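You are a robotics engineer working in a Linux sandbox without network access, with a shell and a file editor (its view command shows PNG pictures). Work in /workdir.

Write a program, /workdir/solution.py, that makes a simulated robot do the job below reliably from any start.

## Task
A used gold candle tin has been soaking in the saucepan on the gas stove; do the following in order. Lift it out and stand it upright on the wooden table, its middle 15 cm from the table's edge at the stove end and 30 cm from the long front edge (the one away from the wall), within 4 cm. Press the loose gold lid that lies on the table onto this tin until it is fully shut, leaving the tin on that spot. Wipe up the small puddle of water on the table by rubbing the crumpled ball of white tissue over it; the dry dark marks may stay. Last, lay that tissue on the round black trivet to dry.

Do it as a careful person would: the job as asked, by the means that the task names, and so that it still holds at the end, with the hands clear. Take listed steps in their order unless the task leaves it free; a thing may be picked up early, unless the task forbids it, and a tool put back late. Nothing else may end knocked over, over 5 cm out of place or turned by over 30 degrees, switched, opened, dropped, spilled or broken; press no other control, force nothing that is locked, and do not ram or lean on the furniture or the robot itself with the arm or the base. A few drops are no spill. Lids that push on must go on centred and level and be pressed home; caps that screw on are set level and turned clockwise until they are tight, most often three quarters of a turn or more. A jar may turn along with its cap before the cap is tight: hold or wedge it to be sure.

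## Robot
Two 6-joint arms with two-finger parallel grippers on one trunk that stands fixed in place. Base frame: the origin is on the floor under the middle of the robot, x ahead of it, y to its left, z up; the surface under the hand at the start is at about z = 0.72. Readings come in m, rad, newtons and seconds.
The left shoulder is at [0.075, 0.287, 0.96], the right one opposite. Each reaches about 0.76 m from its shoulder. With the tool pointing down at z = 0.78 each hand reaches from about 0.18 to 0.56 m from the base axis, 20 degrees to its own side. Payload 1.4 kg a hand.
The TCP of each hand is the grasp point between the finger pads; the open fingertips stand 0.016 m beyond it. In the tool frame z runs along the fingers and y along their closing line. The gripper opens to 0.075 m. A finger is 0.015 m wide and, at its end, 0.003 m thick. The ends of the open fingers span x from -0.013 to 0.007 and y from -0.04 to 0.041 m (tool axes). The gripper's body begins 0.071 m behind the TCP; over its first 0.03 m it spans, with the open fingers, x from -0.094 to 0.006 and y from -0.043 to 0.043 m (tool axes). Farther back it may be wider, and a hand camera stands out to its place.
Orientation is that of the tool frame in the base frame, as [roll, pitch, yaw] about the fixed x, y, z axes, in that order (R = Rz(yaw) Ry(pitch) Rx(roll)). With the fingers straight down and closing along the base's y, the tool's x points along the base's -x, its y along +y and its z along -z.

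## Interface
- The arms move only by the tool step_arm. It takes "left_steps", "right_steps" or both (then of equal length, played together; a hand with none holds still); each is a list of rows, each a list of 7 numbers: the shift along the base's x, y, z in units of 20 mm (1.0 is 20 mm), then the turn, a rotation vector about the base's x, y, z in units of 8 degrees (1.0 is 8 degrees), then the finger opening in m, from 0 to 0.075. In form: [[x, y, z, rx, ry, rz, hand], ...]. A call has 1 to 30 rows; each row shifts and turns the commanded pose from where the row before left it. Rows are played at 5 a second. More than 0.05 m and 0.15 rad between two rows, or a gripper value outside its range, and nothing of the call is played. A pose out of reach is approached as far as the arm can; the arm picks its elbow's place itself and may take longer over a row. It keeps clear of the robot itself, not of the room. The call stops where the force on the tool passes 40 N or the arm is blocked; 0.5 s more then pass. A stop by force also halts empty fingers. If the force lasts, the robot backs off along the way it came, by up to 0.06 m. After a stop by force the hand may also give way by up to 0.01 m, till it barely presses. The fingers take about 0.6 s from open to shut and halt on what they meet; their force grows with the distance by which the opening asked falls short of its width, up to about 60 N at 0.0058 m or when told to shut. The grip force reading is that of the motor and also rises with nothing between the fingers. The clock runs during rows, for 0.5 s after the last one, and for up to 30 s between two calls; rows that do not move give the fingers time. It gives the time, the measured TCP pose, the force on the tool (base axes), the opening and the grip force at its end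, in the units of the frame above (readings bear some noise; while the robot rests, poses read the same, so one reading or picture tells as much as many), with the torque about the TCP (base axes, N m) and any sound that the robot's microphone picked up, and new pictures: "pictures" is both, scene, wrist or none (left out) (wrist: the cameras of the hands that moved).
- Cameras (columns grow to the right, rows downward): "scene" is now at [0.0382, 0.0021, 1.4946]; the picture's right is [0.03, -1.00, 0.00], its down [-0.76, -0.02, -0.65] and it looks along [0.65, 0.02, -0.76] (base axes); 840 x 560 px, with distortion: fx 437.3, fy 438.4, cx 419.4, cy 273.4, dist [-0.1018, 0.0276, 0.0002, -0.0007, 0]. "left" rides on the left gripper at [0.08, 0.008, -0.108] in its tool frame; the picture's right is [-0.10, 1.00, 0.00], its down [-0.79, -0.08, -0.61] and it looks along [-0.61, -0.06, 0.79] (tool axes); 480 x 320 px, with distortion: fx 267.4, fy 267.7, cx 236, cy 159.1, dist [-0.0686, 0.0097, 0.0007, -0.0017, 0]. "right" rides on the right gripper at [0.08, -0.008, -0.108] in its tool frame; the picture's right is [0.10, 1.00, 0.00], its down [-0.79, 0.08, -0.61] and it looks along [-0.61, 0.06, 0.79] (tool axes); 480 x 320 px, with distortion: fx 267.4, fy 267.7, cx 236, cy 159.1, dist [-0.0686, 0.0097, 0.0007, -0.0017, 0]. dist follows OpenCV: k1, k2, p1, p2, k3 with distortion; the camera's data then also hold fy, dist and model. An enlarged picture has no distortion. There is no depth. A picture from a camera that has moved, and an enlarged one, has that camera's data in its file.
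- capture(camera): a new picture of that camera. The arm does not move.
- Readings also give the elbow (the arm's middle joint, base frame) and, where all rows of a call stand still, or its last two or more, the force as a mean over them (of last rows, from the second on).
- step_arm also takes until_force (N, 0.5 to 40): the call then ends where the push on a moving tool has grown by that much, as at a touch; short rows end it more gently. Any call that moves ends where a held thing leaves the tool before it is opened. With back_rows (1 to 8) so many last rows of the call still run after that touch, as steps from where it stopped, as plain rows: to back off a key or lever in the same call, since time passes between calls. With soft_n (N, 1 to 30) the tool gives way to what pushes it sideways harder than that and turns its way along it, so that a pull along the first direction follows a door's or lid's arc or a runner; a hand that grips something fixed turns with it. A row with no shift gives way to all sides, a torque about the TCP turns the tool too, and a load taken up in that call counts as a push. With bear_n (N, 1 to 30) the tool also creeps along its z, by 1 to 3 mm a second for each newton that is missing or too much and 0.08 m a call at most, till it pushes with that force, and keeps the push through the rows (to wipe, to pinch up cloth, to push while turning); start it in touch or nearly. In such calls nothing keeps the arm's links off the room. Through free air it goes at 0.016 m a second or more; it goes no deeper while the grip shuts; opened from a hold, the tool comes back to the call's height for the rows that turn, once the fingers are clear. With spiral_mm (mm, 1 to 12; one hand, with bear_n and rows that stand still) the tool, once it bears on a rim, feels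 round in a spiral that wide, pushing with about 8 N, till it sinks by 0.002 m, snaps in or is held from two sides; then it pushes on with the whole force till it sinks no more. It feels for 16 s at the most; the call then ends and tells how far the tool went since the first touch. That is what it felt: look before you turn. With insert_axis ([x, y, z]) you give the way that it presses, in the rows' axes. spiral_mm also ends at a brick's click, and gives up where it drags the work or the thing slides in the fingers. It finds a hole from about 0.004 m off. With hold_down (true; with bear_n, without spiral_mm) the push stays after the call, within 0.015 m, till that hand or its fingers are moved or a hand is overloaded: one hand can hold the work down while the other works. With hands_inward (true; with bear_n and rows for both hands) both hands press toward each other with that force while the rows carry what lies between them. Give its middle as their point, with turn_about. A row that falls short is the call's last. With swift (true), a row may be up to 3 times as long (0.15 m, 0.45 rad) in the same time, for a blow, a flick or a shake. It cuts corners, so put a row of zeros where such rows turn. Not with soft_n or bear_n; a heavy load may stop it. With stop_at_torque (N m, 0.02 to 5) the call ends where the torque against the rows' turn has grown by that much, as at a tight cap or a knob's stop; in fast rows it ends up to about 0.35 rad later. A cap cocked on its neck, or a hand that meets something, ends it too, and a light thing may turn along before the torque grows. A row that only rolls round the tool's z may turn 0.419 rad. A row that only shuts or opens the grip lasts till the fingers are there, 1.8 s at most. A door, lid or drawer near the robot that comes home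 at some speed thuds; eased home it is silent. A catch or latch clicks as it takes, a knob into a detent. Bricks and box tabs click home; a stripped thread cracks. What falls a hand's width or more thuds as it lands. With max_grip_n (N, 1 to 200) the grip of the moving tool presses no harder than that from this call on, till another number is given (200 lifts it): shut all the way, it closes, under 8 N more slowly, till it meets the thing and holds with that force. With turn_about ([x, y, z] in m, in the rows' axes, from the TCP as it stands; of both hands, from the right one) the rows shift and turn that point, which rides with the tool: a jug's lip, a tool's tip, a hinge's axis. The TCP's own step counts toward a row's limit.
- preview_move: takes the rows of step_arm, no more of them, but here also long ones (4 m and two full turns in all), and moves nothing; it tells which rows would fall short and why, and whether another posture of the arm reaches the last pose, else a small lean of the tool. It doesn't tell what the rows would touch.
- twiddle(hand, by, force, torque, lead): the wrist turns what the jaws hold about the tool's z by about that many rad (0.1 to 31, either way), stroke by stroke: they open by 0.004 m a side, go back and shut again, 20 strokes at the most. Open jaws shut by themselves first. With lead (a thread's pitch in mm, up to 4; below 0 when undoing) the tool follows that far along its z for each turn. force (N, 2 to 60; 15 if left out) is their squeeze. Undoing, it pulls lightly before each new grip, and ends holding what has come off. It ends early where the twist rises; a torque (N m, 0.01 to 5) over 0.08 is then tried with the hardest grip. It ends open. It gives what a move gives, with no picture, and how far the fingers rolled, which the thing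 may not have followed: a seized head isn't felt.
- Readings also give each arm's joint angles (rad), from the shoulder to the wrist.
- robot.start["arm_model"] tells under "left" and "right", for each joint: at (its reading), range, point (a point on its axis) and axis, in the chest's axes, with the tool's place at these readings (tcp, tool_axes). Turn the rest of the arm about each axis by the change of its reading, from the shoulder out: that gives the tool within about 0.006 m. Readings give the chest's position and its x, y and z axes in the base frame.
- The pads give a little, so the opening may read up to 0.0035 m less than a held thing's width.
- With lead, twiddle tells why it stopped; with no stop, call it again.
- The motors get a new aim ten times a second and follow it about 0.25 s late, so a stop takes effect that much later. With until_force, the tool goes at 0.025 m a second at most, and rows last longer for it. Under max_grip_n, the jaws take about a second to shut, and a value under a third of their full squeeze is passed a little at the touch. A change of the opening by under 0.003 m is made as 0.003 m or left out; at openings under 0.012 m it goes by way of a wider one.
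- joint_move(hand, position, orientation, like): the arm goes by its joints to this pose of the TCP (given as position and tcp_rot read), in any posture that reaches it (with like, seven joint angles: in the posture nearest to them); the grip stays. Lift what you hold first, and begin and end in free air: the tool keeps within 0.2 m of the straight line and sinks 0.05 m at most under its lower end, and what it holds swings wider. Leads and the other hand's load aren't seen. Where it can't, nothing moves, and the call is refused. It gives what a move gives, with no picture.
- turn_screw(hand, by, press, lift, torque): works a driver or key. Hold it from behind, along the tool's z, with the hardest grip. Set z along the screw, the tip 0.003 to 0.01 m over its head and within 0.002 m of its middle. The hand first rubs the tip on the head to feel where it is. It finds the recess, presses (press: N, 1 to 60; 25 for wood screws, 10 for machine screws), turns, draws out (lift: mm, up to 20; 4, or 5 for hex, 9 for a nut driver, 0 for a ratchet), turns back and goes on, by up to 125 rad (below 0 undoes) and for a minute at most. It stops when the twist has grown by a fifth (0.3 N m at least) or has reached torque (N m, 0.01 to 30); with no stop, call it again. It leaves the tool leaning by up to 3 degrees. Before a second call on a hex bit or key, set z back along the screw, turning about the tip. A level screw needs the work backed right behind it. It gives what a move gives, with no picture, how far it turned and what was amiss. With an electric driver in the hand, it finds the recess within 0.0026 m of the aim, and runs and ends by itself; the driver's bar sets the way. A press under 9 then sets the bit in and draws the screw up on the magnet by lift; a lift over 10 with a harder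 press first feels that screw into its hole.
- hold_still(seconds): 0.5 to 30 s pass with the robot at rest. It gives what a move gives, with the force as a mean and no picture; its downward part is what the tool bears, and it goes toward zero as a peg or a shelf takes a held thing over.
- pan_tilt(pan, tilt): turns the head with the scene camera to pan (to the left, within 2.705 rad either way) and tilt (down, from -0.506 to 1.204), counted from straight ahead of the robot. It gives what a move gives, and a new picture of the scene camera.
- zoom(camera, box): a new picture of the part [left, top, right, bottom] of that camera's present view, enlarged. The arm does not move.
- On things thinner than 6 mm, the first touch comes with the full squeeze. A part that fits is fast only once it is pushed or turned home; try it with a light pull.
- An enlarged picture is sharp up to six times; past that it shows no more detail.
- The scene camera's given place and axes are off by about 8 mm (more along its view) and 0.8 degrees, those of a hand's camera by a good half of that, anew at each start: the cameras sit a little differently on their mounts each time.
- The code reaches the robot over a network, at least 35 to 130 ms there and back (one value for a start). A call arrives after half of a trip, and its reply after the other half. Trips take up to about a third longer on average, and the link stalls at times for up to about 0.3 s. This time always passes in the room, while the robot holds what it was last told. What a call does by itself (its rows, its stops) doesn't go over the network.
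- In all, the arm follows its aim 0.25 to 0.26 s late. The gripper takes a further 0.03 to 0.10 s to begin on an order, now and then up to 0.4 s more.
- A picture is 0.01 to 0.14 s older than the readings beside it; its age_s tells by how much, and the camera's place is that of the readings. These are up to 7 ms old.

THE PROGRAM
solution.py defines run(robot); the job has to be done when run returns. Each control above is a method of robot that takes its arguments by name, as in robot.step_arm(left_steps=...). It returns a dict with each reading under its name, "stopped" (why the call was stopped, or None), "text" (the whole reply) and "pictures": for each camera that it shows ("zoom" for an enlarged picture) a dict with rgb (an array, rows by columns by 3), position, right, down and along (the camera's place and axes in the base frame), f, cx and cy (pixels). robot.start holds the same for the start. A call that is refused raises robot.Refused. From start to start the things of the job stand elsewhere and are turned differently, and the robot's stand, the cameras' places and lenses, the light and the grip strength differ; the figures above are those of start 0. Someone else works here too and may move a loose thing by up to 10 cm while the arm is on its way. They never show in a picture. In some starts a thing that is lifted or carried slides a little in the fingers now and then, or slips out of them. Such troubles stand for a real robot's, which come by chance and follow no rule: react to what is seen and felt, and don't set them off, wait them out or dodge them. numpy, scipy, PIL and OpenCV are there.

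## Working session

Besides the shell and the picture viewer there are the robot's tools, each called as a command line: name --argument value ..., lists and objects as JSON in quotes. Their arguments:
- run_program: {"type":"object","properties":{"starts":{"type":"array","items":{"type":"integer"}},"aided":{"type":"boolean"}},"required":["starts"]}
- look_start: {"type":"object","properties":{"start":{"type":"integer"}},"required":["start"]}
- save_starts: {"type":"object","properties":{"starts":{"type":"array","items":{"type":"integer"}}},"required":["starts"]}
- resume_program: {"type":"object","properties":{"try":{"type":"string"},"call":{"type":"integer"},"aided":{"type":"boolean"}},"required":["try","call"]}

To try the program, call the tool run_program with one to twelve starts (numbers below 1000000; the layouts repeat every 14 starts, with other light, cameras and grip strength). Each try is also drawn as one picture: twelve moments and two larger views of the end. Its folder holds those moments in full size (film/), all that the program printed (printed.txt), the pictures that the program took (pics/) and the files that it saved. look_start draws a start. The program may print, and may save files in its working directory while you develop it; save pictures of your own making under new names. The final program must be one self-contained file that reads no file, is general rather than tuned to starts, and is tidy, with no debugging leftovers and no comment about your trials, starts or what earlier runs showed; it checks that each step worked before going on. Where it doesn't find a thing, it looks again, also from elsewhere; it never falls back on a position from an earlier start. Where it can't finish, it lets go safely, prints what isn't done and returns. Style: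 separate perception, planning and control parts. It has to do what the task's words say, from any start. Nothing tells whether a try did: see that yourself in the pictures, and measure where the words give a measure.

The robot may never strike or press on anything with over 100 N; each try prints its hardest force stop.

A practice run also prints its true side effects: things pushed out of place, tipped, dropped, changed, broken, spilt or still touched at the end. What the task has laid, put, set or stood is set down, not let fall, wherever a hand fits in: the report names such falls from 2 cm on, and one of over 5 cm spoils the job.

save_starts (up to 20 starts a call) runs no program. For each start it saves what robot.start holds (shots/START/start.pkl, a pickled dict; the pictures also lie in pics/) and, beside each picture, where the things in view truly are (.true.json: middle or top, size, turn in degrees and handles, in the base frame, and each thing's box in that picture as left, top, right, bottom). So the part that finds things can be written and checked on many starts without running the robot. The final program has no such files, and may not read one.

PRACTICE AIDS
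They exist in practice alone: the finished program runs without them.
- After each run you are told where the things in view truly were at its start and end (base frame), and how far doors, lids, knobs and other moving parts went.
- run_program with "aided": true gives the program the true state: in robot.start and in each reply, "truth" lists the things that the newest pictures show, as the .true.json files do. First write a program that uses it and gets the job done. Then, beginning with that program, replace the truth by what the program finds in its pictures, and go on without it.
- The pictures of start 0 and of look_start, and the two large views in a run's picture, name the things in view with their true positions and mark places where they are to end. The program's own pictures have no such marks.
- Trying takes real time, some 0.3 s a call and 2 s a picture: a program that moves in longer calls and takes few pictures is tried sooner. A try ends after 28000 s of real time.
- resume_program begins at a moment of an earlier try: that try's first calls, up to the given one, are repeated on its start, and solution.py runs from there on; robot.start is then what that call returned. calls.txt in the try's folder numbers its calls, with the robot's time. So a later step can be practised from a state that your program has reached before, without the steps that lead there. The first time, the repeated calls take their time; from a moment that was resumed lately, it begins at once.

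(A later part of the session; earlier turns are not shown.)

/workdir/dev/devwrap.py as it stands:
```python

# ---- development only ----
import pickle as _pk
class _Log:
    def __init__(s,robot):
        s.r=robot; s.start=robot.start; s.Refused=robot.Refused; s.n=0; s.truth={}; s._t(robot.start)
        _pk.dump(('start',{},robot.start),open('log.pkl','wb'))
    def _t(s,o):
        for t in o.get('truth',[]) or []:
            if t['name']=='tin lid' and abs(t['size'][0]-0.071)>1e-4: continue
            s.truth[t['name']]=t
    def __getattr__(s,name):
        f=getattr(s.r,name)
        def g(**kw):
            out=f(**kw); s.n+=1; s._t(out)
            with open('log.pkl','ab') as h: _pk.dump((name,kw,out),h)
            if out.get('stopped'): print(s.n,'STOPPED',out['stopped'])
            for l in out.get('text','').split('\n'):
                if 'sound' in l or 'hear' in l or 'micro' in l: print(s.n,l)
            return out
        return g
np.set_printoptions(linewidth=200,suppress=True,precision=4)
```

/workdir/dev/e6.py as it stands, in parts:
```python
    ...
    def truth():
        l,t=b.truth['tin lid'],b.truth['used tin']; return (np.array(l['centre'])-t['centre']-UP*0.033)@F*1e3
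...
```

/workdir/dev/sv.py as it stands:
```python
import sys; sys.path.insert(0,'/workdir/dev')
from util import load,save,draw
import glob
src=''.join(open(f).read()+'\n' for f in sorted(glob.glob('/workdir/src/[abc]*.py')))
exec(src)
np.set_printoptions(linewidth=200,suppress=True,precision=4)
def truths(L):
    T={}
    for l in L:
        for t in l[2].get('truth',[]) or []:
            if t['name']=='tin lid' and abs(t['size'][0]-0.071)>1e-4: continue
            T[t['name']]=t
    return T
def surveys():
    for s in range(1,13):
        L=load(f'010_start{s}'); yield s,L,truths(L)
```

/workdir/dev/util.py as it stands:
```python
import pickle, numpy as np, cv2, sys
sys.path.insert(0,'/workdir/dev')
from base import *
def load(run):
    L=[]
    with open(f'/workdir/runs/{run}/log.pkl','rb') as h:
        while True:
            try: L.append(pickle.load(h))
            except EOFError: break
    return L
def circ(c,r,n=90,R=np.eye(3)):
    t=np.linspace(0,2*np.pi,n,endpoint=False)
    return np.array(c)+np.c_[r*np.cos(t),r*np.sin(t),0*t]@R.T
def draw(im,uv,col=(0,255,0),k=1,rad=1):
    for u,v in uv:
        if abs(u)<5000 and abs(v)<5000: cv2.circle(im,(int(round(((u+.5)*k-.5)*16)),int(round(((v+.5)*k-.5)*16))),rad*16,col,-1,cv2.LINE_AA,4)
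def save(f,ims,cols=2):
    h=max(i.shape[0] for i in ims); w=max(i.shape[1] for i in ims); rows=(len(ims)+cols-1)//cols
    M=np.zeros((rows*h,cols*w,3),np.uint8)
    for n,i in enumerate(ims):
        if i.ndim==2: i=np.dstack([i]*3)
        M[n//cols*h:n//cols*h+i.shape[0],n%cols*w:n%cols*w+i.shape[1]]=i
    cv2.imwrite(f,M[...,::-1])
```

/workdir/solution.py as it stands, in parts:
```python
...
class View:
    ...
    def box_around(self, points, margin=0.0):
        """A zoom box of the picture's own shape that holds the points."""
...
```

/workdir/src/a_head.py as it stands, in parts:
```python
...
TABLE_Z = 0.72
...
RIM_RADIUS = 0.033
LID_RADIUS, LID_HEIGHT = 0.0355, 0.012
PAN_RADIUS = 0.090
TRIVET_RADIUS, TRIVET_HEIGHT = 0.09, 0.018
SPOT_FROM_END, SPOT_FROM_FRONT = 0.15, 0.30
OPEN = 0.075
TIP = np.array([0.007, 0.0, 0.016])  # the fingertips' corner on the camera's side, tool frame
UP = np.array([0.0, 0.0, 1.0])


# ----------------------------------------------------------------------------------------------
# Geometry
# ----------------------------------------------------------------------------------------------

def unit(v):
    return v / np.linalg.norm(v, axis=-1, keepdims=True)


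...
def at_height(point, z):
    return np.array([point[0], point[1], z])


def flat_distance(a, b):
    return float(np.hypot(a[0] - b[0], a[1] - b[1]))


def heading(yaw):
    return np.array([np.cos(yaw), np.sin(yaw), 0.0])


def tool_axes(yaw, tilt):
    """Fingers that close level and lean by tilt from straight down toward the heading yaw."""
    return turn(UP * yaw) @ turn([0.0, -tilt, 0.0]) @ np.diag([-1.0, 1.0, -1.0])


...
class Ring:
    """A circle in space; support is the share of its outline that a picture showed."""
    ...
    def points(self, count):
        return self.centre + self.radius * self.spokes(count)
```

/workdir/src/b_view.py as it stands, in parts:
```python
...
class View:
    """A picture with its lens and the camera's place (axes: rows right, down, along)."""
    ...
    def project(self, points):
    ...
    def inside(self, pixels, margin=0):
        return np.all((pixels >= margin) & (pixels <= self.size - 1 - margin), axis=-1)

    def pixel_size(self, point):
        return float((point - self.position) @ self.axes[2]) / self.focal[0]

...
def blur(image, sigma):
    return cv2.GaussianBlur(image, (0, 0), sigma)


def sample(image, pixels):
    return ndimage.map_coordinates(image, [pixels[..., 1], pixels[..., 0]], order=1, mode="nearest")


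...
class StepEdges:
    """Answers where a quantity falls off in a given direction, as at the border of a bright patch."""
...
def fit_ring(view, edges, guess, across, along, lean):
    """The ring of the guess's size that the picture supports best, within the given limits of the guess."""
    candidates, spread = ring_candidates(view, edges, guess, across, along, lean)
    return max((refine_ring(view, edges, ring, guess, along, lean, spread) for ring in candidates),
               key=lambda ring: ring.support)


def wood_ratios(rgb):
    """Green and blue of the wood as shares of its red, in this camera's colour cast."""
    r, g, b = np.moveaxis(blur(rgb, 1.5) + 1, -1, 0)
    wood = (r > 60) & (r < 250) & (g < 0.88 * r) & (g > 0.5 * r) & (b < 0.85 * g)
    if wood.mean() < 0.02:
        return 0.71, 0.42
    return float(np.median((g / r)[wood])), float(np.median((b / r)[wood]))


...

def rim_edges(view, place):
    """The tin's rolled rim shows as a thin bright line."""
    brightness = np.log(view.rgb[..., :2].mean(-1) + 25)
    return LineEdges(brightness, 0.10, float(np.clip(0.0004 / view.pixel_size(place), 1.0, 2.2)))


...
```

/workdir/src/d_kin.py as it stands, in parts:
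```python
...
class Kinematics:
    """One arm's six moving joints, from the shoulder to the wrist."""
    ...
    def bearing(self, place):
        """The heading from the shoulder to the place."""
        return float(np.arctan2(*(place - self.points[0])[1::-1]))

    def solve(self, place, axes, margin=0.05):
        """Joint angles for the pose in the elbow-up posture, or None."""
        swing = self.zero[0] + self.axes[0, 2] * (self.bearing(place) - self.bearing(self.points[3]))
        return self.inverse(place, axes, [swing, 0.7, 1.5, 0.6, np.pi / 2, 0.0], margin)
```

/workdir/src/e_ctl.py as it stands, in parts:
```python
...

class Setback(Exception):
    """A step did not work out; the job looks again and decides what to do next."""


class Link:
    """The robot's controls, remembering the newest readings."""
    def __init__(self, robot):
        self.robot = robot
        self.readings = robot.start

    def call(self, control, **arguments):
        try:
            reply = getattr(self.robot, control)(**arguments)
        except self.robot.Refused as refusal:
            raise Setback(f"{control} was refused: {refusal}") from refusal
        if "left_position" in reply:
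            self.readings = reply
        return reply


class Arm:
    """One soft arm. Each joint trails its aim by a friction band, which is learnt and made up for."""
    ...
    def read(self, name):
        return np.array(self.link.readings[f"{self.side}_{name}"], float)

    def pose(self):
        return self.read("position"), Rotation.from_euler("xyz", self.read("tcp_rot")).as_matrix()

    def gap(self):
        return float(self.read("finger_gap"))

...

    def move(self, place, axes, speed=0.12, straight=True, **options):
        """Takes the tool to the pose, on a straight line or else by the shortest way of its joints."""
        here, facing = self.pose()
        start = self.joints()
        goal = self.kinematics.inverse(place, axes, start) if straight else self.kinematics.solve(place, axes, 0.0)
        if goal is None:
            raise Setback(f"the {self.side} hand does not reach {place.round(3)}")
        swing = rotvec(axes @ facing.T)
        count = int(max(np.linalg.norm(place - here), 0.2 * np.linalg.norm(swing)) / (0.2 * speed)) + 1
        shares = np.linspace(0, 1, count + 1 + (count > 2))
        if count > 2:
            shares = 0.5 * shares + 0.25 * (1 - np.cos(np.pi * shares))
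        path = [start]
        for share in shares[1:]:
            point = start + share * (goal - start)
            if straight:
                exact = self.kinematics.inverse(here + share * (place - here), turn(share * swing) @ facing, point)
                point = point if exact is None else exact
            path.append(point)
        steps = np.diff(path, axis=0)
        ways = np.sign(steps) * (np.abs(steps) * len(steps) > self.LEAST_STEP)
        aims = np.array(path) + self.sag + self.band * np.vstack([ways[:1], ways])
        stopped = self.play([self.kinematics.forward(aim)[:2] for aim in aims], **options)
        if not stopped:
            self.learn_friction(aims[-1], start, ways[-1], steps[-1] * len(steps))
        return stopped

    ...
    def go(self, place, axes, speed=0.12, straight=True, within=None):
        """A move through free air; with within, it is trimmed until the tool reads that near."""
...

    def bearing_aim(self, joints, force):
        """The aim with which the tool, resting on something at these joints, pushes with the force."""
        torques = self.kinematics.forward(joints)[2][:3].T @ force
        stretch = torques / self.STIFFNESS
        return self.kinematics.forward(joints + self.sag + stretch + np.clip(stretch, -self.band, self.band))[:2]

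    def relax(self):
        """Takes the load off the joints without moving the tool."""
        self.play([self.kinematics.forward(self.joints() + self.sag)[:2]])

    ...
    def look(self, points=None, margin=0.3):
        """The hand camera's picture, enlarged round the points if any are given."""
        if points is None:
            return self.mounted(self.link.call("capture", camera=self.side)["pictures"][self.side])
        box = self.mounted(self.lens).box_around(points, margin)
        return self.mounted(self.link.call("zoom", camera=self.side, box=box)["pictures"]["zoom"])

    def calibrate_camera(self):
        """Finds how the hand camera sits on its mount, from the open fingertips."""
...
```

View /workdir/dev/a.png

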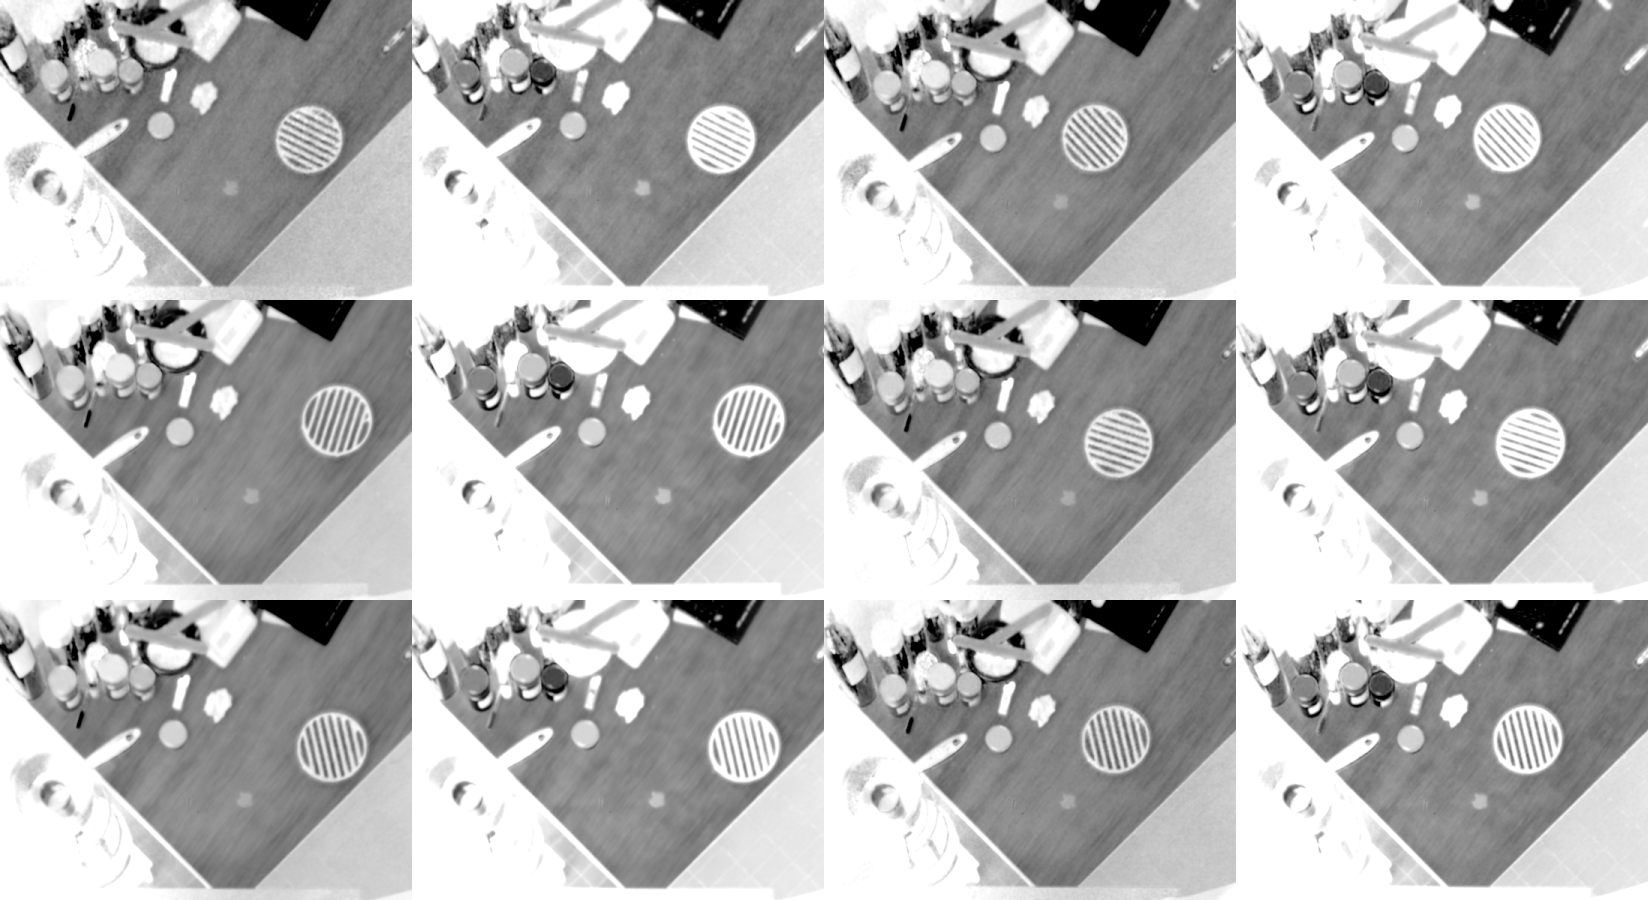

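```bash
cd /workdir; cat > src/c_scene.py <<'E'
class TopView:
    """A picture redrawn from straight above on one level, with each place's tint against the wood."""

    def __init__(self, view, middle, half_size, pitch):
        self.pitch = pitch
        steps = np.arange(-half_size, half_size, pitch)
        self.points = middle + np.stack(np.broadcast_arrays(steps[:, None], steps[None, :], 0.0), -1)
        pixels = view.project(self.points).astype(np.float32)
        self.seen = view.inside(pixels) & ((self.points - view.position) @ view.axes[2] > 0.02)
        sharp = blur(view.rgb, max(0.4 * pitch / view.pixel_size(middle), 0.3))
        rgb = cv2.remap(sharp, pixels[..., 0], pixels[..., 1], cv2.INTER_LINEAR) * self.seen[..., None]
        self.tint = tints(rgb)
        self.wood = self.like(WOOD_TINT) > 0.5

    def like(self, colour):
        """From 0 to 1, how near each place's tint is to the colour (its tint and its tolerance)."""
        tint, tolerance = colour
        return self.seen / (1 + np.sum(((self.tint - tint) / tolerance) ** 2, -1) ** 2)

    def ring_mean(self, image, inner, outer):
        """At each place, the image's mean between the two distances from it."""
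        steps = np.arange(-np.ceil(outer / self.pitch), np.ceil(outer / self.pitch) + 1) * self.pitch
        distance = np.hypot(steps[:, None], steps)
        kernel = ((distance >= inner) & (distance <= outer)).astype(np.float32)
        return cv2.filter2D(image.astype(np.float32), -1, kernel / kernel.sum(), borderType=cv2.BORDER_CONSTANT)

    def best(self, score):
        index = np.unravel_index(score.argmax(), score.shape)
        return self.points[index], float(score[index])

    def patches(self, mask, least_area, greatest_area):
        """The mask's connected parts with an area in the range."""
        labels, count = ndimage.label(mask)
        areas = np.bincount(labels.ravel(), minlength=count + 1) * self.pitch ** 2
        found = []
        for label in 1 + np.flatnonzero((areas[1:] > least_area) & (areas[1:] < greatest_area)):
            part = ndimage.binary_fill_holes(labels == label)
            distance = cv2.distanceTransform((~part).astype(np.uint8), cv2.DIST_L2, 3) * self.pitch
            border = (distance > 0.005) & (distance < 0.012)
            found.append(Patch(self.points[part], part.sum() * self.pitch ** 2, float(self.wood[border].mean())))
        return found


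@dataclass
class Patch:
    """A flat outline on a level; alone is the share of its border that is bare wood."""
    points: np.ndarray
    area: float
    alone: float

    @property
    def centre(self):
        return self.points.mean(0)

    def width(self, direction):
        return float(np.ptp(self.points @ direction))


@dataclass
class Table:
    """The corner between the stove end and the front edge, and the ways into the top from each."""
    corner: np.ndarray
    from_end: np.ndarray
    from_front: np.ndarray

    @property
    def spot(self):
        return self.corner + SPOT_FROM_END * self.from_end + SPOT_FROM_FRONT * self.from_front

    def holds(self, points, margin=0.0):
        return np.minimum((points - self.corner) @ self.from_end, (points - self.corner) @ self.from_front) > margin


@dataclass
class Pan:
    rim: Ring
    handle: np.ndarray


def whole_top(view, z):
    return TopView(view, np.array([0.6, -0.05, z]), 0.62, 0.002)


def find_pan(view):
    """The saucepan: a bright, grey ring with a darker inside, and a strip that leads away from it."""
    top = whole_top(view, PAN_RIM_Z)
    light = top.tint[..., 2]
    rim, wall = (top.ring_mean(light, PAN_RADIUS + a, PAN_RADIUS + b) for a, b in ((-0.003, 0.003), (-0.016, -0.008)))
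    grey = top.ring_mean(top.tint[..., 1] > 0.6, PAN_RADIUS - 0.003, PAN_RADIUS + 0.003)
    outside = top.ring_mean(light, PAN_RADIUS + 0.009, PAN_RADIUS + 0.016)
    centre, score = top.best(np.minimum(rim - wall, rim - outside) * grey ** 2)
    if score < 0.12:
        return None
    ways = np.array([heading(a) for a in np.radians(np.arange(0, 360, 1.5))])[:, None]
    line = centre + ways * np.linspace(PAN_RADIUS + 0.03, HANDLE_END - 0.03, 30)[:, None]
    tint = tints(view.rgb)
    left, middle, right = (np.stack([sample(tint[..., c], view.project(line + np.cross(UP, ways) * offset))
                                     for c in range(3)], -1) for offset in (0.026, 0.0, -0.026))
    stands_out = np.minimum(np.abs(middle - left), np.abs(middle - right)) - np.abs(left - right)
    return Pan(Ring(centre, UP, PAN_RADIUS, score), ways[np.median(stands_out @ [1, 1, 0.3], 1).argmax(), 0])


def find_table(top, pan):
    """The table's straight edge that has the pan beyond it, and the longest one square to that."""
    labels, count = ndimage.label(ndimage.binary_opening(top.wood, iterations=2))
    if count == 0:
        return None
    wood = ndimage.binary_fill_holes(labels == 1 + np.bincount(labels.ravel())[1:].argmax())
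    border = top.points[wood & ~ndimage.binary_erosion(wood) & ndimage.binary_erosion(top.seen, iterations=3)]
    inner = top.points[wood][::20]

    def edge(angle):
        inward = heading(angle)
        limit = np.percentile(inner @ inward, 0.3)
        depth = border @ inward
        counts, bins = np.histogram(depth, np.arange(limit - 0.03, limit + 0.012, 0.002))
        counts = np.convolve(counts, [1, 2, 1], "same")
        on_edge = depth[np.abs(depth - bins[counts.argmax()] - 0.001) < 0.004]
        return counts.max() * top.pitch / 2, inward, on_edge.mean() if len(on_edge) else limit

    angles = np.radians(np.arange(0, 360, 0.5))
    edges = [edge(angle) for angle in angles]
    ends = [e for e in edges if 0 < e[2] - pan.rim.centre @ e[1] < 0.3]
    if not ends:
        return None
    end = max(ends, key=lambda e: e[0])
    front = max((e for e in edges if abs(e[1] @ end[1]) < 0.06), key=lambda e: e[0])
    if min(end[0], front[0]) < 0.12:
        return None
    corner = np.linalg.solve([end[1][:2], front[1][:2]], [end[2] - EDGING, front[2] - EDGING])
    return Table(at_height(corner, TABLE_Z), end[1], front[1])


def find_loose_lid(view, table):
    """A pale gold disc of the lid's size with bare wood round it; shut tins show a wall and a label."""
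    top = whole_top(view, TABLE_Z + LID_HEIGHT)
    gold = top.ring_mean(top.like(LID_TINT), 0, LID_RADIUS - 0.005)
    bare = top.ring_mean(top.like(WOOD_TINT), LID_RADIUS + 0.003, LID_RADIUS + 0.014)
    centre, score = top.best(gold * bare * table.holds(top.points))
    return Ring(centre, UP, LID_RADIUS, score) if score > 0.45 else None


def find_trivet(view, table):
    """A black ring of the trivet's size on the wood."""
    top = whole_top(view, TABLE_Z + TRIVET_HEIGHT)
    black = (top.tint[..., 2] < -0.45) & (top.tint[..., 1] > 0.35) & top.seen
    rim = top.ring_mean(black, TRIVET_RADIUS - 0.008, TRIVET_RADIUS - 0.002)
    outside = top.ring_mean(black, TRIVET_RADIUS + 0.006, TRIVET_RADIUS + 0.016)
    centre, score = top.best((rim - outside) * table.holds(top.points, 0.03))
    return Ring(centre, UP, TRIVET_RADIUS, score) if score > 0.45 else None


def find_tissue(top, near):
    """The white ball, of all white patches that lie by themselves the one nearest to a place."""
    white = ndimage.binary_opening((top.tint[..., 1] > 0.55) & (top.tint[..., 2] > 0.0) & top.seen)
    balls = [patch for patch in top.patches(white, 0.0004, 0.007)
             if max(patch.width(heading(a)) for a in np.arange(4) * np.pi / 4) < 0.12]
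    return min(balls, key=lambda patch: flat_distance(patch.centre, near) + 0.5 * (1 - patch.alone), default=None)


def find_water(top, table, least_area):
    """The wet patches: as bright as the wood round them but greyer."""
    wet = ndimage.binary_opening(top.like(WATER_TINT) > 0.5) & table.holds(top.points, 0.01)
    return [patch for patch in top.patches(wet, least_area, 0.008) if patch.alone > 0.8]


E
python3 - <<'E'
import re
p='/workdir/src/a_head.py'; s=open(p).read()
s=s.replace("PAN_RADIUS = 0.090\n","PAN_RADIUS, PAN_RIM_Z, HANDLE_END = 0.090, 0.829, 0.24\n")
s=s.replace("OPEN = 0.075\n","""EDGING = 0.002  # the white strip round the table's top
# Colours as (tint, tolerance); see tints().
WOOD_TINT = (0.0, 0.0, -0.1), (0.10, 0.20, 0.6)
LID_TINT = (0.21, 0.43, 0.06), (0.08, 0.17, 0.4)
WATER_TINT = (0.10, 0.33, -0.02), (0.08, 0.17, 0.25)
OPEN = 0.075
""")
open(p,'w').write(s)
p='/workdir/src/b_view.py'; s=open(p).read()
a=s.index('def wood_ratios'); b=s.index('def rim_edges')
s=s[:a]+'''def tints(rgb):
    """Greenness, blueness and lightness as logarithms, all zero for the wood in this camera's colour cast."""
    r, g, b = np.moveaxis(blur(rgb, 0.8) + 6, -1, 0)
    tint = np.log(np.dstack([g / r, b / r, r + g + b]))
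    wood = (r > 66) & (r < 255) & (g < 0.88 * r) & (g > 0.6 * r) & (b < 0.75 * g) & (b > 0.3 * r)
    return tint - (np.median(tint[wood], 0) if wood.mean() > 0.02 else np.log([0.72, 0.45, 380.0])).astype(np.float32)


def lid_edges(view, _place):
    """The lid's top is much paler than the wood, which its side mirrors."""
    return StepEdges(np.clip(tints(view.rgb) @ [1.0, 0.5, 0.0], -0.1, 0.55), 0.22)


'''+s[b:]
open(p,'w').write(s)
E
cd dev; cat > t.py <<'E'
from sv import *
import time
for s,L,T in surveys():
    t0=time.time()
    v=View(L[3][2]['pictures']['scene']); P=lambda n:np.array(T[n].get('centre',T[n].get('top')))
    pan=find_pan(v); top=whole_top(v,TABLE_Z); tb=find_table(top,pan); lid=find_loose_lid(v,tb); tv=find_trivet(v,tb)
    ti=find_tissue(whole_top(v,0.73),tb.spot); w=find_water(top,tb,0.0002)
    spot=P('table middle')+[-0.156,0.085,0]; e=lambda a,b:((a-b)[:2]*1e3).round()
    z=View(L[4][2]['pictures']['zoom']); g=Ring(at_height(pan.rim.centre,0.802),UP,RIM_RADIUS); tin=fit_ring(z,rim_edges(z,g.centre),g,0.055,0.01,0.01)
    print(s,'pan',e(pan.rim.centre,P('used tin')),round(pan.rim.support,2),np.degrees(np.arctan2(*pan.handle[1::-1])).round(),'tin',e(tin.centre,P('used tin')),round(tin.centre[2],3),round(tin.support,2),'spot',e(tb.spot,spot),'lid',e(lid.centre,P('tin lid')),round(lid.support,2),'triv',e(tv.centre,P('trivet')),round(tv.support,2),'tis',e(ti.centre,P('crumpled tissue')),round(ti.area*1e4),round(ti.alone,2),'w',[(e(p.centre,spot),round(p.area*1e4,1),round(p.alone,2)) for p in w],round(time.time()-t0,1))
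E
python3 t.py
```

```text
1 pan [-8. -3.] 0.61 -58.0 tin [-2. -2.] 0.792 0.94 spot [ 5. -4.] lid [-11.  -1.] 0.89 triv [-8.  3.] 0.96 tis [-10.  -0.] 37 0.97 w [(array([ -31., -139.]), np.float64(12.0), 1.0)] 0.9
2 pan [-1. 13.] 0.69 -60.0 tin [ 5. 14.] 0.79 0.94 spot [ 9. 13.] lid [-8. 12.] 0.93 triv [-13.  21.] 0.9 tis [-10.  15.] 37 1.0 w [(array([ -33., -119.]), np.float64(12.5), 1.0)] 0.8
3 pan [-2.  8.] 0.7 -58.0 tin [4. 8.] 0.791 0.94 spot [11.  7.] lid [-3. 10.] 0.93 triv [-1. 13.] 0.99 tis [-2. 10.] 37 0.99 w [(array([ -25., -127.]), np.float64(12.3), 1.0)] 0.8
4 pan [  3. -10.] 0.5 -57.0 tin [ -1. -14.] 0.808 0.94 spot [ 12. -23.] lid [ 10. -16.] 0.93 triv [ 13. -24.] 0.98 tis [ 14. -18.] 39 0.97 w [(array([ -17., -158.]), np.float64(13.4), 1.0)] 0.8
5 pan [-5. -1.] 0.67 -57.0 tin [0. 0.] 0.792 0.95 spot [13. -3.] lid [0. 0.] 0.94 triv [6. 0.] 0.99 tis [3. 1.] 38 0.99 w [(array([ -23., -139.]), np.float64(12.8), 1.0)] 0.8
6 pan [ 1. -8.] 0.64 -58.0 tin [ 2. -9.] 0.798 0.94 spot [  9. -15.] lid [ -4. -12.] 0.93 triv [ -7. -13.] 1.0 tis [ -3. -14.] 38 0.96 w [(array([ -30., -149.]), np.float64(12.1), 1.0)] 0.8
7 pan [-1. 13.] 0.29 -58.0 tin [-9.  5.] 0.818 0.92 spot [ 3. -6.] lid [4. 2.] 0.93 triv [ 1. -9.] 1.0 tis [ 6. -1.] 41 0.97 w [(array([ -27., -140.]), np.float64(13.0), 1.0)] 0.8
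8 pan [-5.  7.] 0.56 -58.0 tin [-9.  3.] 0.805 0.95 spot [-2. -1.] lid [-8.  0.] 0.94 triv [-12.   2.] 1.0 tis [-9.  1.] 37 0.98 w [(array([ -36., -136.]), np.float64(12.6), 1.0)] 0.8
9 pan [ 9. 11.] 0.65 -58.0 tin [13. 11.] 0.793 0.95 spot [19.  7.] lid [ 8. 10.] 0.92 triv [ 8. 11.] 0.98 tis [10. 10.] 37 0.97 w [(array([ -15., -127.]), np.float64(12.1), 1.0)] 0.8
10 pan [11.  3.] 0.66 -58.0 tin [15.  3.] 0.794 0.94 spot [24.  1.] lid [14.  2.] 0.94 triv [14.  4.] 1.0 tis [16.  4.] 38 0.98 w [(array([ -11., -134.]), np.float64(12.6), 1.0)] 0.8
11 pan [-5. -1.] 0.68 -58.0 tin [1. 2.] 0.787 0.95 spot [ 7. -3.] lid [-8. -2.] 0.92 triv [-8.  0.] 1.0 tis [-8. -2.] 37 1.0 w [(array([ -32., -138.]), np.float64(12.7), 1.0)] 0.8
12 pan [-16.  -3.] 0.65 -58.0 tin [-10.  -0.] 0.789 0.95 spot [-2. -4.] lid [-19.  -1.] 0.91 triv [-16.   3.] 0.96 tis [-21.   0.] 36 0.97 w [(array([ -41., -138.]), np.float64(12.2), 1.0)] 0.8
```

```bash
cd /workdir; sed -i 's/^EDGING = 0.002 .*/EDGING = 0.009  # how far inside the table'"'"'s white edge its wood seems to end/' src/a_head.py
cd dev; cat > t.py <<'E'
from sv import *
exec(open('/workdir/src/d_kin.py').read())
L=load('010_start1'); st=L[0][2]
K={s:Kinematics(st['arm_model'][s],np.array(st['chest position'])) for s in ('left','right')}
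print(K['right'].low,K['right'].high)
def row(side,p,dy=0):
    k=K[side]; p=np.array(p); o=[]
    for t in range(10,60,4):
        q=k.solve(p,tool_axes(k.bearing(p)+np.radians(dy),np.radians(t)),0.0); o.append('  - ' if q is None else '%.2f'%q[2])
    print(side,p,dy,' '.join(o))
print(' '*32,' '.join('%4d'%t for t in range(10,60,4)))
for p in ([0.658,-0.157,0.737],[0.694,-0.121,0.737],[0.694,-0.121,0.79],[0.694,-0.192,0.737],[0.58,-0.042,0.738],[0.615,-0.007,0.738],[0.615,-0.007,0.80],[0.445,-0.092,0.79],[0.48,-0.057,0.79],[0.42,-0.23,0.737],[0.6,-0.44,0.76]): row('right',p)
row('right',[0.615,-0.007,0.738],20);row('right',[0.615,-0.007,0.738],-20)
for p in ([0.389,0.233,0.79],[0.389,0.233,0.92],[0.445,-0.092,0.765],[0.48,-0.127,0.765],[0.48,-0.127,0.85],[0.615,-0.007,0.738]): row('left',p)
E
python3 t.py
```

```text
[-2.5831 -1.5359  0.0349 -1.5359  0.0349 -2.0595] [3.0194 2.0595 3.0543 1.5359 3.1067 2.0595]
                                   10   14   18   22   26   30   34   38   42   46   50   54   58
right [ 0.658 -0.157  0.737] 0   -    -    -    -    -  0.47 0.79 0.98 1.12 1.24 1.34 1.42 1.49
right [ 0.694 -0.121  0.737] 0   -    -    -    -    -    -    -    -  0.53 0.79 0.95 1.07 1.17
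right [ 0.694 -0.121  0.79 ] 0   -    -    -    -    -    -    -    -  0.50 0.78 0.96 1.09 1.20
right [ 0.694 -0.192  0.737] 0   -    -    -    -    -    -    -  0.55 0.81 0.98 1.11 1.21 1.29
right [ 0.58  -0.042  0.738] 0   -    -    -  0.51 0.82 1.01 1.16 1.29 1.40 1.49 1.57 1.64 1.70
right [ 0.615 -0.007  0.738] 0   -    -    -    -    -    -  0.56 0.83 1.00 1.13 1.24 1.33 1.41
right [ 0.615 -0.007  0.8  ] 0   -    -    -    -    -    -  0.44 0.78 0.97 1.12 1.24 1.35 1.43
right [ 0.445 -0.092  0.79 ] 0 1.44 1.55 1.66 1.76 1.85 1.94 2.03 2.11 2.18 2.25 2.32 2.38 2.43
right [ 0.48  -0.057  0.79 ] 0 1.07 1.22 1.35 1.47 1.58 1.68 1.78 1.87 1.95 2.03 2.10 2.16 2.21
right [ 0.42  -0.23   0.737] 0 1.90 1.99 2.07 2.15 2.23 2.31 2.38 2.44 2.51 2.56 2.61 2.65 2.69
right [ 0.6  -0.44  0.76] 0   -    -  0.62 0.88 1.06 1.21 1.34 1.45 1.55 1.64 1.72 1.78 1.84
right [ 0.615 -0.007  0.738] 20   -    -    -    -    -    -  0.35 0.73 0.91 1.05 1.17 1.26 1.33
right [ 0.615 -0.007  0.738] -20   -    -    -    -    -    -  0.34 0.73 0.91 1.05 1.17 1.26 1.33
left [0.389 0.233 0.79 ] 0 2.02 2.10 2.18 2.26 2.34 2.41 2.48 2.56 2.62 2.69 2.75 2.81 2.85
left [0.389 0.233 0.92 ] 0 1.74 1.82 1.90 1.98 2.06 2.14 2.21 2.29 2.36 2.44 2.51 2.58 2.66
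left [ 0.445 -0.092  0.765] 0   -    -  0.76 0.97 1.14 1.27 1.40 1.50 1.60 1.69 1.76 1.83 1.89
left [ 0.48  -0.127  0.765] 0   -    -    -    -  0.40 0.77 0.97 1.13 1.26 1.37 1.46 1.54 1.61
left [ 0.48  -0.127  0.85 ] 0   -    -    -    -    -  0.52 0.83 1.02 1.17 1.30 1.41 1.51 1.60
left [ 0.615 -0.007  0.738] 0   -    -    -    -    -    -    -  0.73 0.92 1.07 1.19 1.28 1.36
```

```bash
cd /workdir/dev; cat > t.py <<'E'
from sv import *
L=load('005_start0')
print([(n,l[0],list(l[2].get('pictures',{}))) for n,l in enumerate(L) if 'scene' in str(l[1]) ])
v=View(L[33][2]['pictures']['scene']); t=TopView(v,np.array([0.445,-0.092,0.774]),0.14,0.0005)
px=v.project(t.points).astype(np.float32); m=cv2.remap(v.rgb,px[...,0],px[...,1],cv2.INTER_LINEAR).astype(np.uint8)
ims=[m[::-1,::-1],(t.like(WOOD_TINT)*255).astype(np.uint8)[::-1,::-1],L[34][2]['pictures']['zoom']['rgb'][:,140:700]]
ns=[n for n,l in enumerate(L) if l[0]=='capture' and l[1].get('camera')=='scene']
for n in ns[:3]: ims.append(cv2.resize(L[n][2]['pictures']['scene']['rgb'][130:410,300:580],(560,560)))
save('a.png',[cv2.resize(i,(420,420),interpolation=cv2.INTER_AREA) for i in ims],3)
E
python3 t.py
```

```text
[(24, 'capture', ['scene']), (26, 'capture', ['scene']), (30, 'capture', ['scene']), (33, 'capture', ['scene']), (34, 'zoom', ['zoom']), (60, 'zoom', ['zoom'])]
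```

View /workdir/dev/a.png

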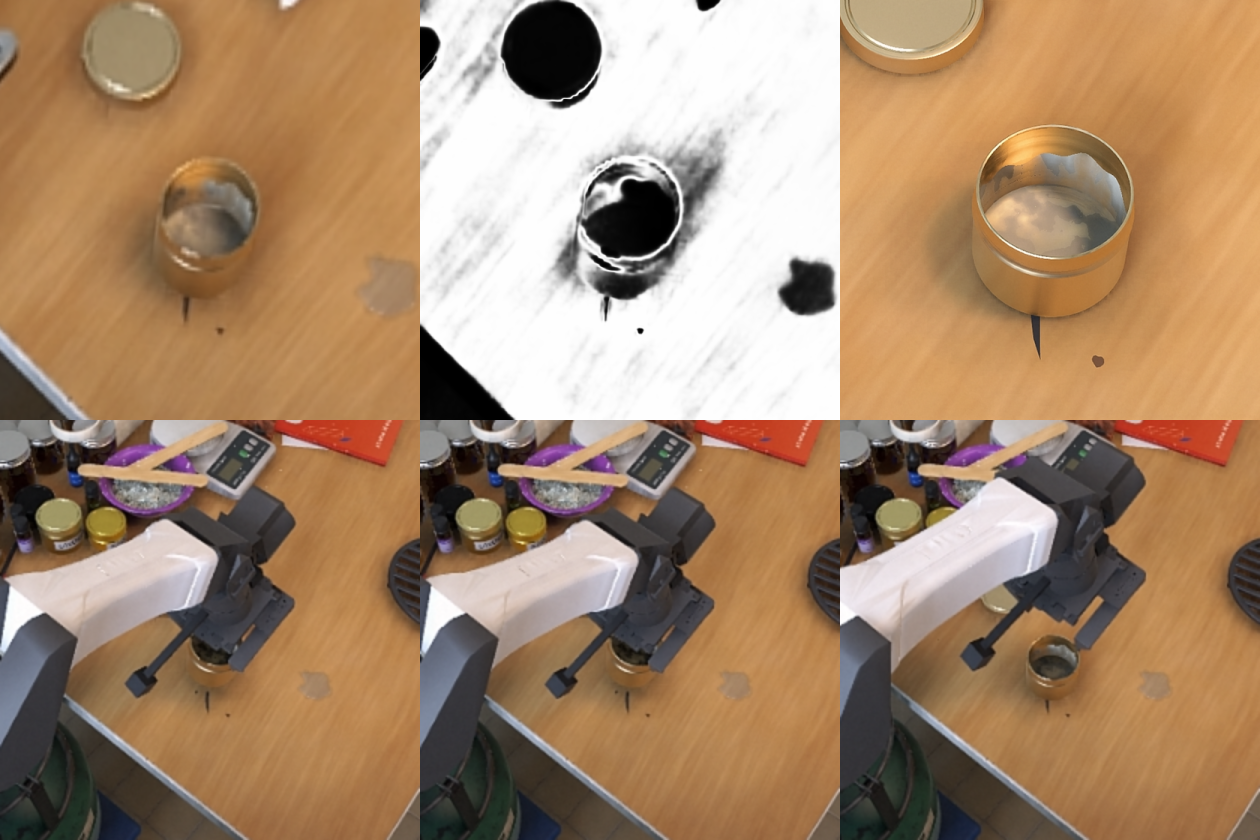

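```bash
cd /workdir; cat >> src/c_scene.py <<'E'
def find_clutter(top, table):
    """The places on the table where something other than bare wood or water shows."""
    covered = ndimage.binary_opening(top.seen & ~top.wood & (top.like(WATER_TINT) < 0.2), iterations=3)
    return top.points[::3, ::3][(covered & table.holds(top.points, 0.015))[::3, ::3]]


def line_of_sight(view, patch):
    """The direction from the camera to the middle of the patch's picture."""
    rays = patch.points - view.position
    return unit(np.sum(rays / np.linalg.norm(rays, axis=1, keepdims=True) ** 4, 0))


def triangulate(sightings, z):
    """The point nearest to the (camera place, direction) lines; the level z counts a little too."""
    matrix, vector = 0.04 * np.outer(UP, UP), 0.04 * z * UP
    for position, direction in sightings:
        across = np.eye(3) - np.outer(direction, direction)
        matrix, vector = matrix + across, vector + across @ position
    return np.linalg.solve(matrix, vector)


E
python3 - <<'E'
p='/workdir/src/d_kin.py'; s=open(p).read().rstrip('\n')+'\n'
s+='''

def hand_outline():
    """Points on the open fingers, and on the gripper's body and camera, in the tool frame."""
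    share = np.linspace(0, 1, 9)[:, None]
    fingers = [np.array(tip) * (1 - share) + np.array(base) * share
               for tip, base in (((0.007, 0.041, 0.016), (0.007, 0.06, -0.071)),
                                 ((-0.007, 0.041, 0.016), (-0.094, 0.08, -0.071)))]
    body = [(x, y, -0.071) for x in np.linspace(-0.094, 0.006, 5) for y in np.linspace(0, 0.075, 4)]
    stalk = [(x, 0.015, -0.101) for x in np.linspace(0.006, 0.089, 7)]
    camera = [(x, y, z) for x, z in ((0.07, -0.095), (0.089, -0.101), (0.102, -0.119)) for y in (0.0, 0.02)]
    return [np.r_[half, half * [1, -1, 1]] for half in (np.vstack(fingers), np.array(body + stalk + camera))]


class Obstacles:
    """What stands in the hand's way, as upright columns given by their tops."""

    FINGERS, BODY = hand_outline()

    def __init__(self, tops):
        self.tops = np.vstack([np.zeros((1, 3))] + list(tops))

    def clearance(self, place, axes):
        """How far the hand in this pose stays from the columns, and its body from the table."""
        body = place + self.BODY @ axes.T
        apart = np.r_[body, place + self.FINGERS @ axes.T][:, None] - self.tops[
            np.linalg.norm((self.tops - place)[:, :2], axis=1) < 0.2]
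        apart[..., 2] = np.maximum(apart[..., 2], 0)
        return float(np.linalg.norm(apart, axis=-1).min(initial=body[:, 2].min() - TABLE_Z))


def disc(centre, radius):
    """Points that fill a level disc."""
    return np.vstack([Ring(centre, UP, r).points(int(r / 0.0015) + 3) for r in np.arange(radius, 0, -0.012)])


def pan_tops(pan):
    strip = pan.rim.centre + pan.handle * np.arange(PAN_RADIUS, HANDLE_END + 0.005, 0.008)[:, None]
    return np.vstack([Ring(pan.rim.centre, UP, PAN_RADIUS + r).points(72) for r in (-0.005, 0.005)]
                     + [strip + np.cross(UP, pan.handle) * offset for offset in (-0.015, 0.0, 0.015)])


def best_yaw(kinematics, obstacles, place, rise, tilt):
    """The cost and heading of the best way to stand at the place and rise above it with this tilt."""
    bearing = kinematics.bearing(place)
    options = []
    for swing in np.radians(np.arange(-50, 51, 5)):
        clearance = obstacles.clearance(place, tool_axes(bearing + swing, tilt))
        options.append((max(0.0, (0.022 - clearance) / 0.005) ** 2 + (swing / 0.6) ** 2, bearing + swing))
    best = np.inf, bearing
    for cost, yaw in sorted(options):
        if cost >= best[0]:
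            break
        low, high = (kinematics.solve(place + UP * h, tool_axes(yaw, tilt)) for h in (-0.01, rise))
        if low is not None and high is not None and high[kinematics.ELBOW] > 0.35:
            best = min(best, (cost + max(0.0, (1.1 - low[kinematics.ELBOW]) / 0.2) ** 2, yaw))
        elif abs(yaw - bearing) < 0.01:
            break
    return best


def plan_postures(kinematics, obstacles, stations, tilts=np.radians(np.arange(20, 53, 2))):
    """One tilt and a heading for each (place, rise): clear of things, and short of the arm's full stretch."""
    plans = []
    for tilt in tilts:
        costs, yaws = zip(*(best_yaw(kinematics, obstacles, place, rise, tilt) for place, rise in stations))
        plans.append((sum(costs) + (tilt / 0.5) ** 2, tilt, yaws))
    cost, tilt, yaws = min(plans)
    if not np.isfinite(cost):
        raise Setback(f"the hand does not reach {stations[0][0].round(2)}")
    return tilt, yaws


def free_place(kinematics, table, taken):
    """A place on the table within easy reach that is as far as can be from the taken points."""
    places = np.array([at_height(kinematics.points[0], TABLE_Z) + reach * heading(yaw)
                       for reach in np.arange(0.28, 0.5, 0.02) for yaw in np.arange(-1.2, 1.2, 0.06)])
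    places = places[table.holds(places, 0.07)]
    room = np.linalg.norm((places[:, None] - taken)[..., :2], axis=-1).min(1)
    return places[room.argmax()]


def wiping_strokes(water, yaw, margin):
    """The turning points of strokes that run to and fro over the wet points and a margin round them."""
    ahead, aside = heading(yaw), heading(yaw + np.pi / 2)
    near, far = (water @ ahead).min() - margin, (water @ ahead).max() + margin
    right, left = (water @ aside).min() - margin, (water @ aside).max() + margin
    lanes = np.linspace(near, far, int((far - near) / 0.011) + 2)
    return [lane * ahead + end * aside for i, lane in enumerate(lanes) for end in (right, left)[::(-1) ** i]]


'''
open(p,'w').write(s)
p='/workdir/src/e_ctl.py'; s=open(p).read()
s=s.replace('''class Setback(Exception):
    """A step did not work out; the job looks again and decides what to do next."""


''','')
s=s.replace("def move(self, place, axes, speed=0.12, straight=True, **options):","def move(self, place, axes, speed=0.12, straight=True, free=True):")
s=s.replace('''for aim in aims], **options)
        if not stopped:
''','''for aim in aims])
        if free and not stopped:
''')
s=s.replace('''        if "left_position" in reply:
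''','''        self.sounds += str(reply.get("heard") or "")
        if "left_position" in reply:
''').replace("        self.readings = robot.start\n","        self.readings = robot.start\n        self.sounds = \"\"\n")
s=s.replace('''    def bearing_aim(''','''    def shift(self, by, speed=0.08):
        place, axes = self.pose()
        self.go(place + by, axes, speed)

    def touch_down(self, depth):
        """Lowers the tool in small steps until it rests on something, and takes the load off it."""
        start, axes = self.pose()
        heights = [start[2]]
        for drop in np.arange(0.008, depth + 0.016, 0.004):
            stopped = self.move(start - UP * drop, axes, 0.03, free=False)
            heights.append(self.pose()[0][2])
            if stopped:
                raise Setback(f"the {self.side} arm stopped: {stopped}")
            if len(heights) > 3 and heights[-4] - heights[-1] < 0.003 and heights[-1] > start[2] - drop + 0.008:
                self.relax()
                return
        raise Setback(f"the {self.side} hand felt nothing under it")

    def bearing_aim(''')
open(p,'w').write(s)
p='/workdir/src/a_head.py'; s=open(p).read()
s=s.replace('''UP = np.array([0.0, 0.0, 1.0])

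''','''UP = np.array([0.0, 0.0, 1.0])


class Setback(Exception):
    """A step did not work out; the job looks again and decides what to do next."""

''')
open(p,'w').write(s)
E
cat > dev/e8.py <<'E'
def run(robot):
    b=_Log(robot); link=Link(b); L,A=Arm(link,'left'),Arm(link,'right'); r=np.radians
    L.go(np.array([0.26,0.48,0.99]),tool_axes(r(20),r(10)),0.2,False)
    A.go(np.array([0.24,-0.52,0.99]),tool_axes(r(-30),r(10)),0.2,False)
    v=View(link.call('pan_tilt',pan=-0.1,tilt=1.0)['pictures']['scene'])
    pan=find_pan(v); top=whole_top(v,TABLE_Z); tb=find_table(top,pan); tv=find_trivet(v,tb); ti=find_tissue(whole_top(v,0.73),tb.spot); w=find_water(top,tb,0.0002)[0]
    def tr(tag):
        t=b.truth['crumpled tissue']; print(b.n,tag,'tcp',A.pose()[0],'gap',A.gap(),'F',A.read('ft_force'),{k:t[k] for k in t if k not in('name','box','corners')})
    def shot(P,tag):
        link.call('zoom',camera='scene',box=v.box_around(Ring(P,UP,0.06).points(8))); link.call('capture',camera='right'); tr(tag)
    c=tb.spot+[0.0,-0.12,0.1]
    A.go(c+UP*0.08,tool_axes(r(0),r(15)),0.2,False); A.go(c,tool_axes(r(0),r(15))); print(A.calibrate_camera())
    cl=find_clutter(top,tb); cl=cl[(np.linalg.norm((cl-ti.centre)[:,:2],axis=1)>0.06)&(np.linalg.norm((cl-tv.centre)[:,:2],axis=1)>0.11)]
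    ob=Obstacles([cl+UP*0.015,pan_tops(pan),disc(tv.centre,0.09),disc(tb.spot+UP*0.056,0.036)])
    P=at_height(ti.centre,0.737)
    tilt,(yaw,)=plan_postures(A.kinematics,ob,[(P,0.10)]); print(np.degrees([tilt,yaw,A.kinematics.bearing(P)]))
    R=tool_axes(yaw,tilt); H=heading(yaw); S=[]
    A.go(P+UP*0.13-0.04*H,R,0.15,False)
    for h in (0.10,0.07,0.04):
        A.go(P+UP*h-0.01*H,R); hv=A.look(); p=find_tissue(TopView(hv,at_height(P,0.73),0.13,0.001),P)
        S.append((hv.position,line_of_sight(hv,p))); print(h,p.centre,round(p.area*1e4),p.alone,triangulate(S,0.73))
    P=triangulate(S,0.73); tr('hover')
    A.go(P+UP*0.025-0.008*H,R,0.05); A.touch_down(0.04); shot(P,'touched')
    A.fingers(0.0,max_grip_n=20); shot(P,'pinched')
    z0=A.pose()[0][2]
    A.shift(UP*0.04); shot(P,'lifted')
    W=w.centre; yw=A.kinematics.bearing(W); R=tool_axes(yw,tilt)
    A.go(at_height(W,z0+0.04),R,0.12)
    pts=wiping_strokes(w.points,yw,0.01)
    A.go(at_height(pts[0],z0+0.02),R); A.touch_down(0.04); z=A.pose()[0][2]; shot(W,'on table')
    for p in pts[1:]:
        A.move(at_height(p,z-0.01),R,0.08,free=False); print(A.pose()[0]-at_height(p,z),A.read('ft_force'))
    shot(W,'wiped'); A.relax(); A.shift(UP*0.04)
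    T=tv.centre; R=tool_axes(A.kinematics.bearing(T),tilt)
    A.go(at_height(T,z+0.06),R); shot(W,'aside')
    A.go(at_height(T,z+0.026),R,0.05); shot(T,'over trivet')
    A.fingers(0.06); shot(T,'opened'); A.shift(UP*0.06); shot(T,'left')
    A.go(np.array([0.24,-0.52,0.99]),tool_axes(r(-30),r(10)),0.2,False); shot(T,'end'); shot(W,'end')
E
cat > dev/mk.sh <<'E'
#!/bin/bash
cd /workdir; cat src/[a-e]_*.py dev/devwrap.py dev/$1.py > solution.py; python3 -m py_compile solution.py
E
chmod +x dev/mk.sh; dev/mk.sh e8
```

```text
(no output)
```

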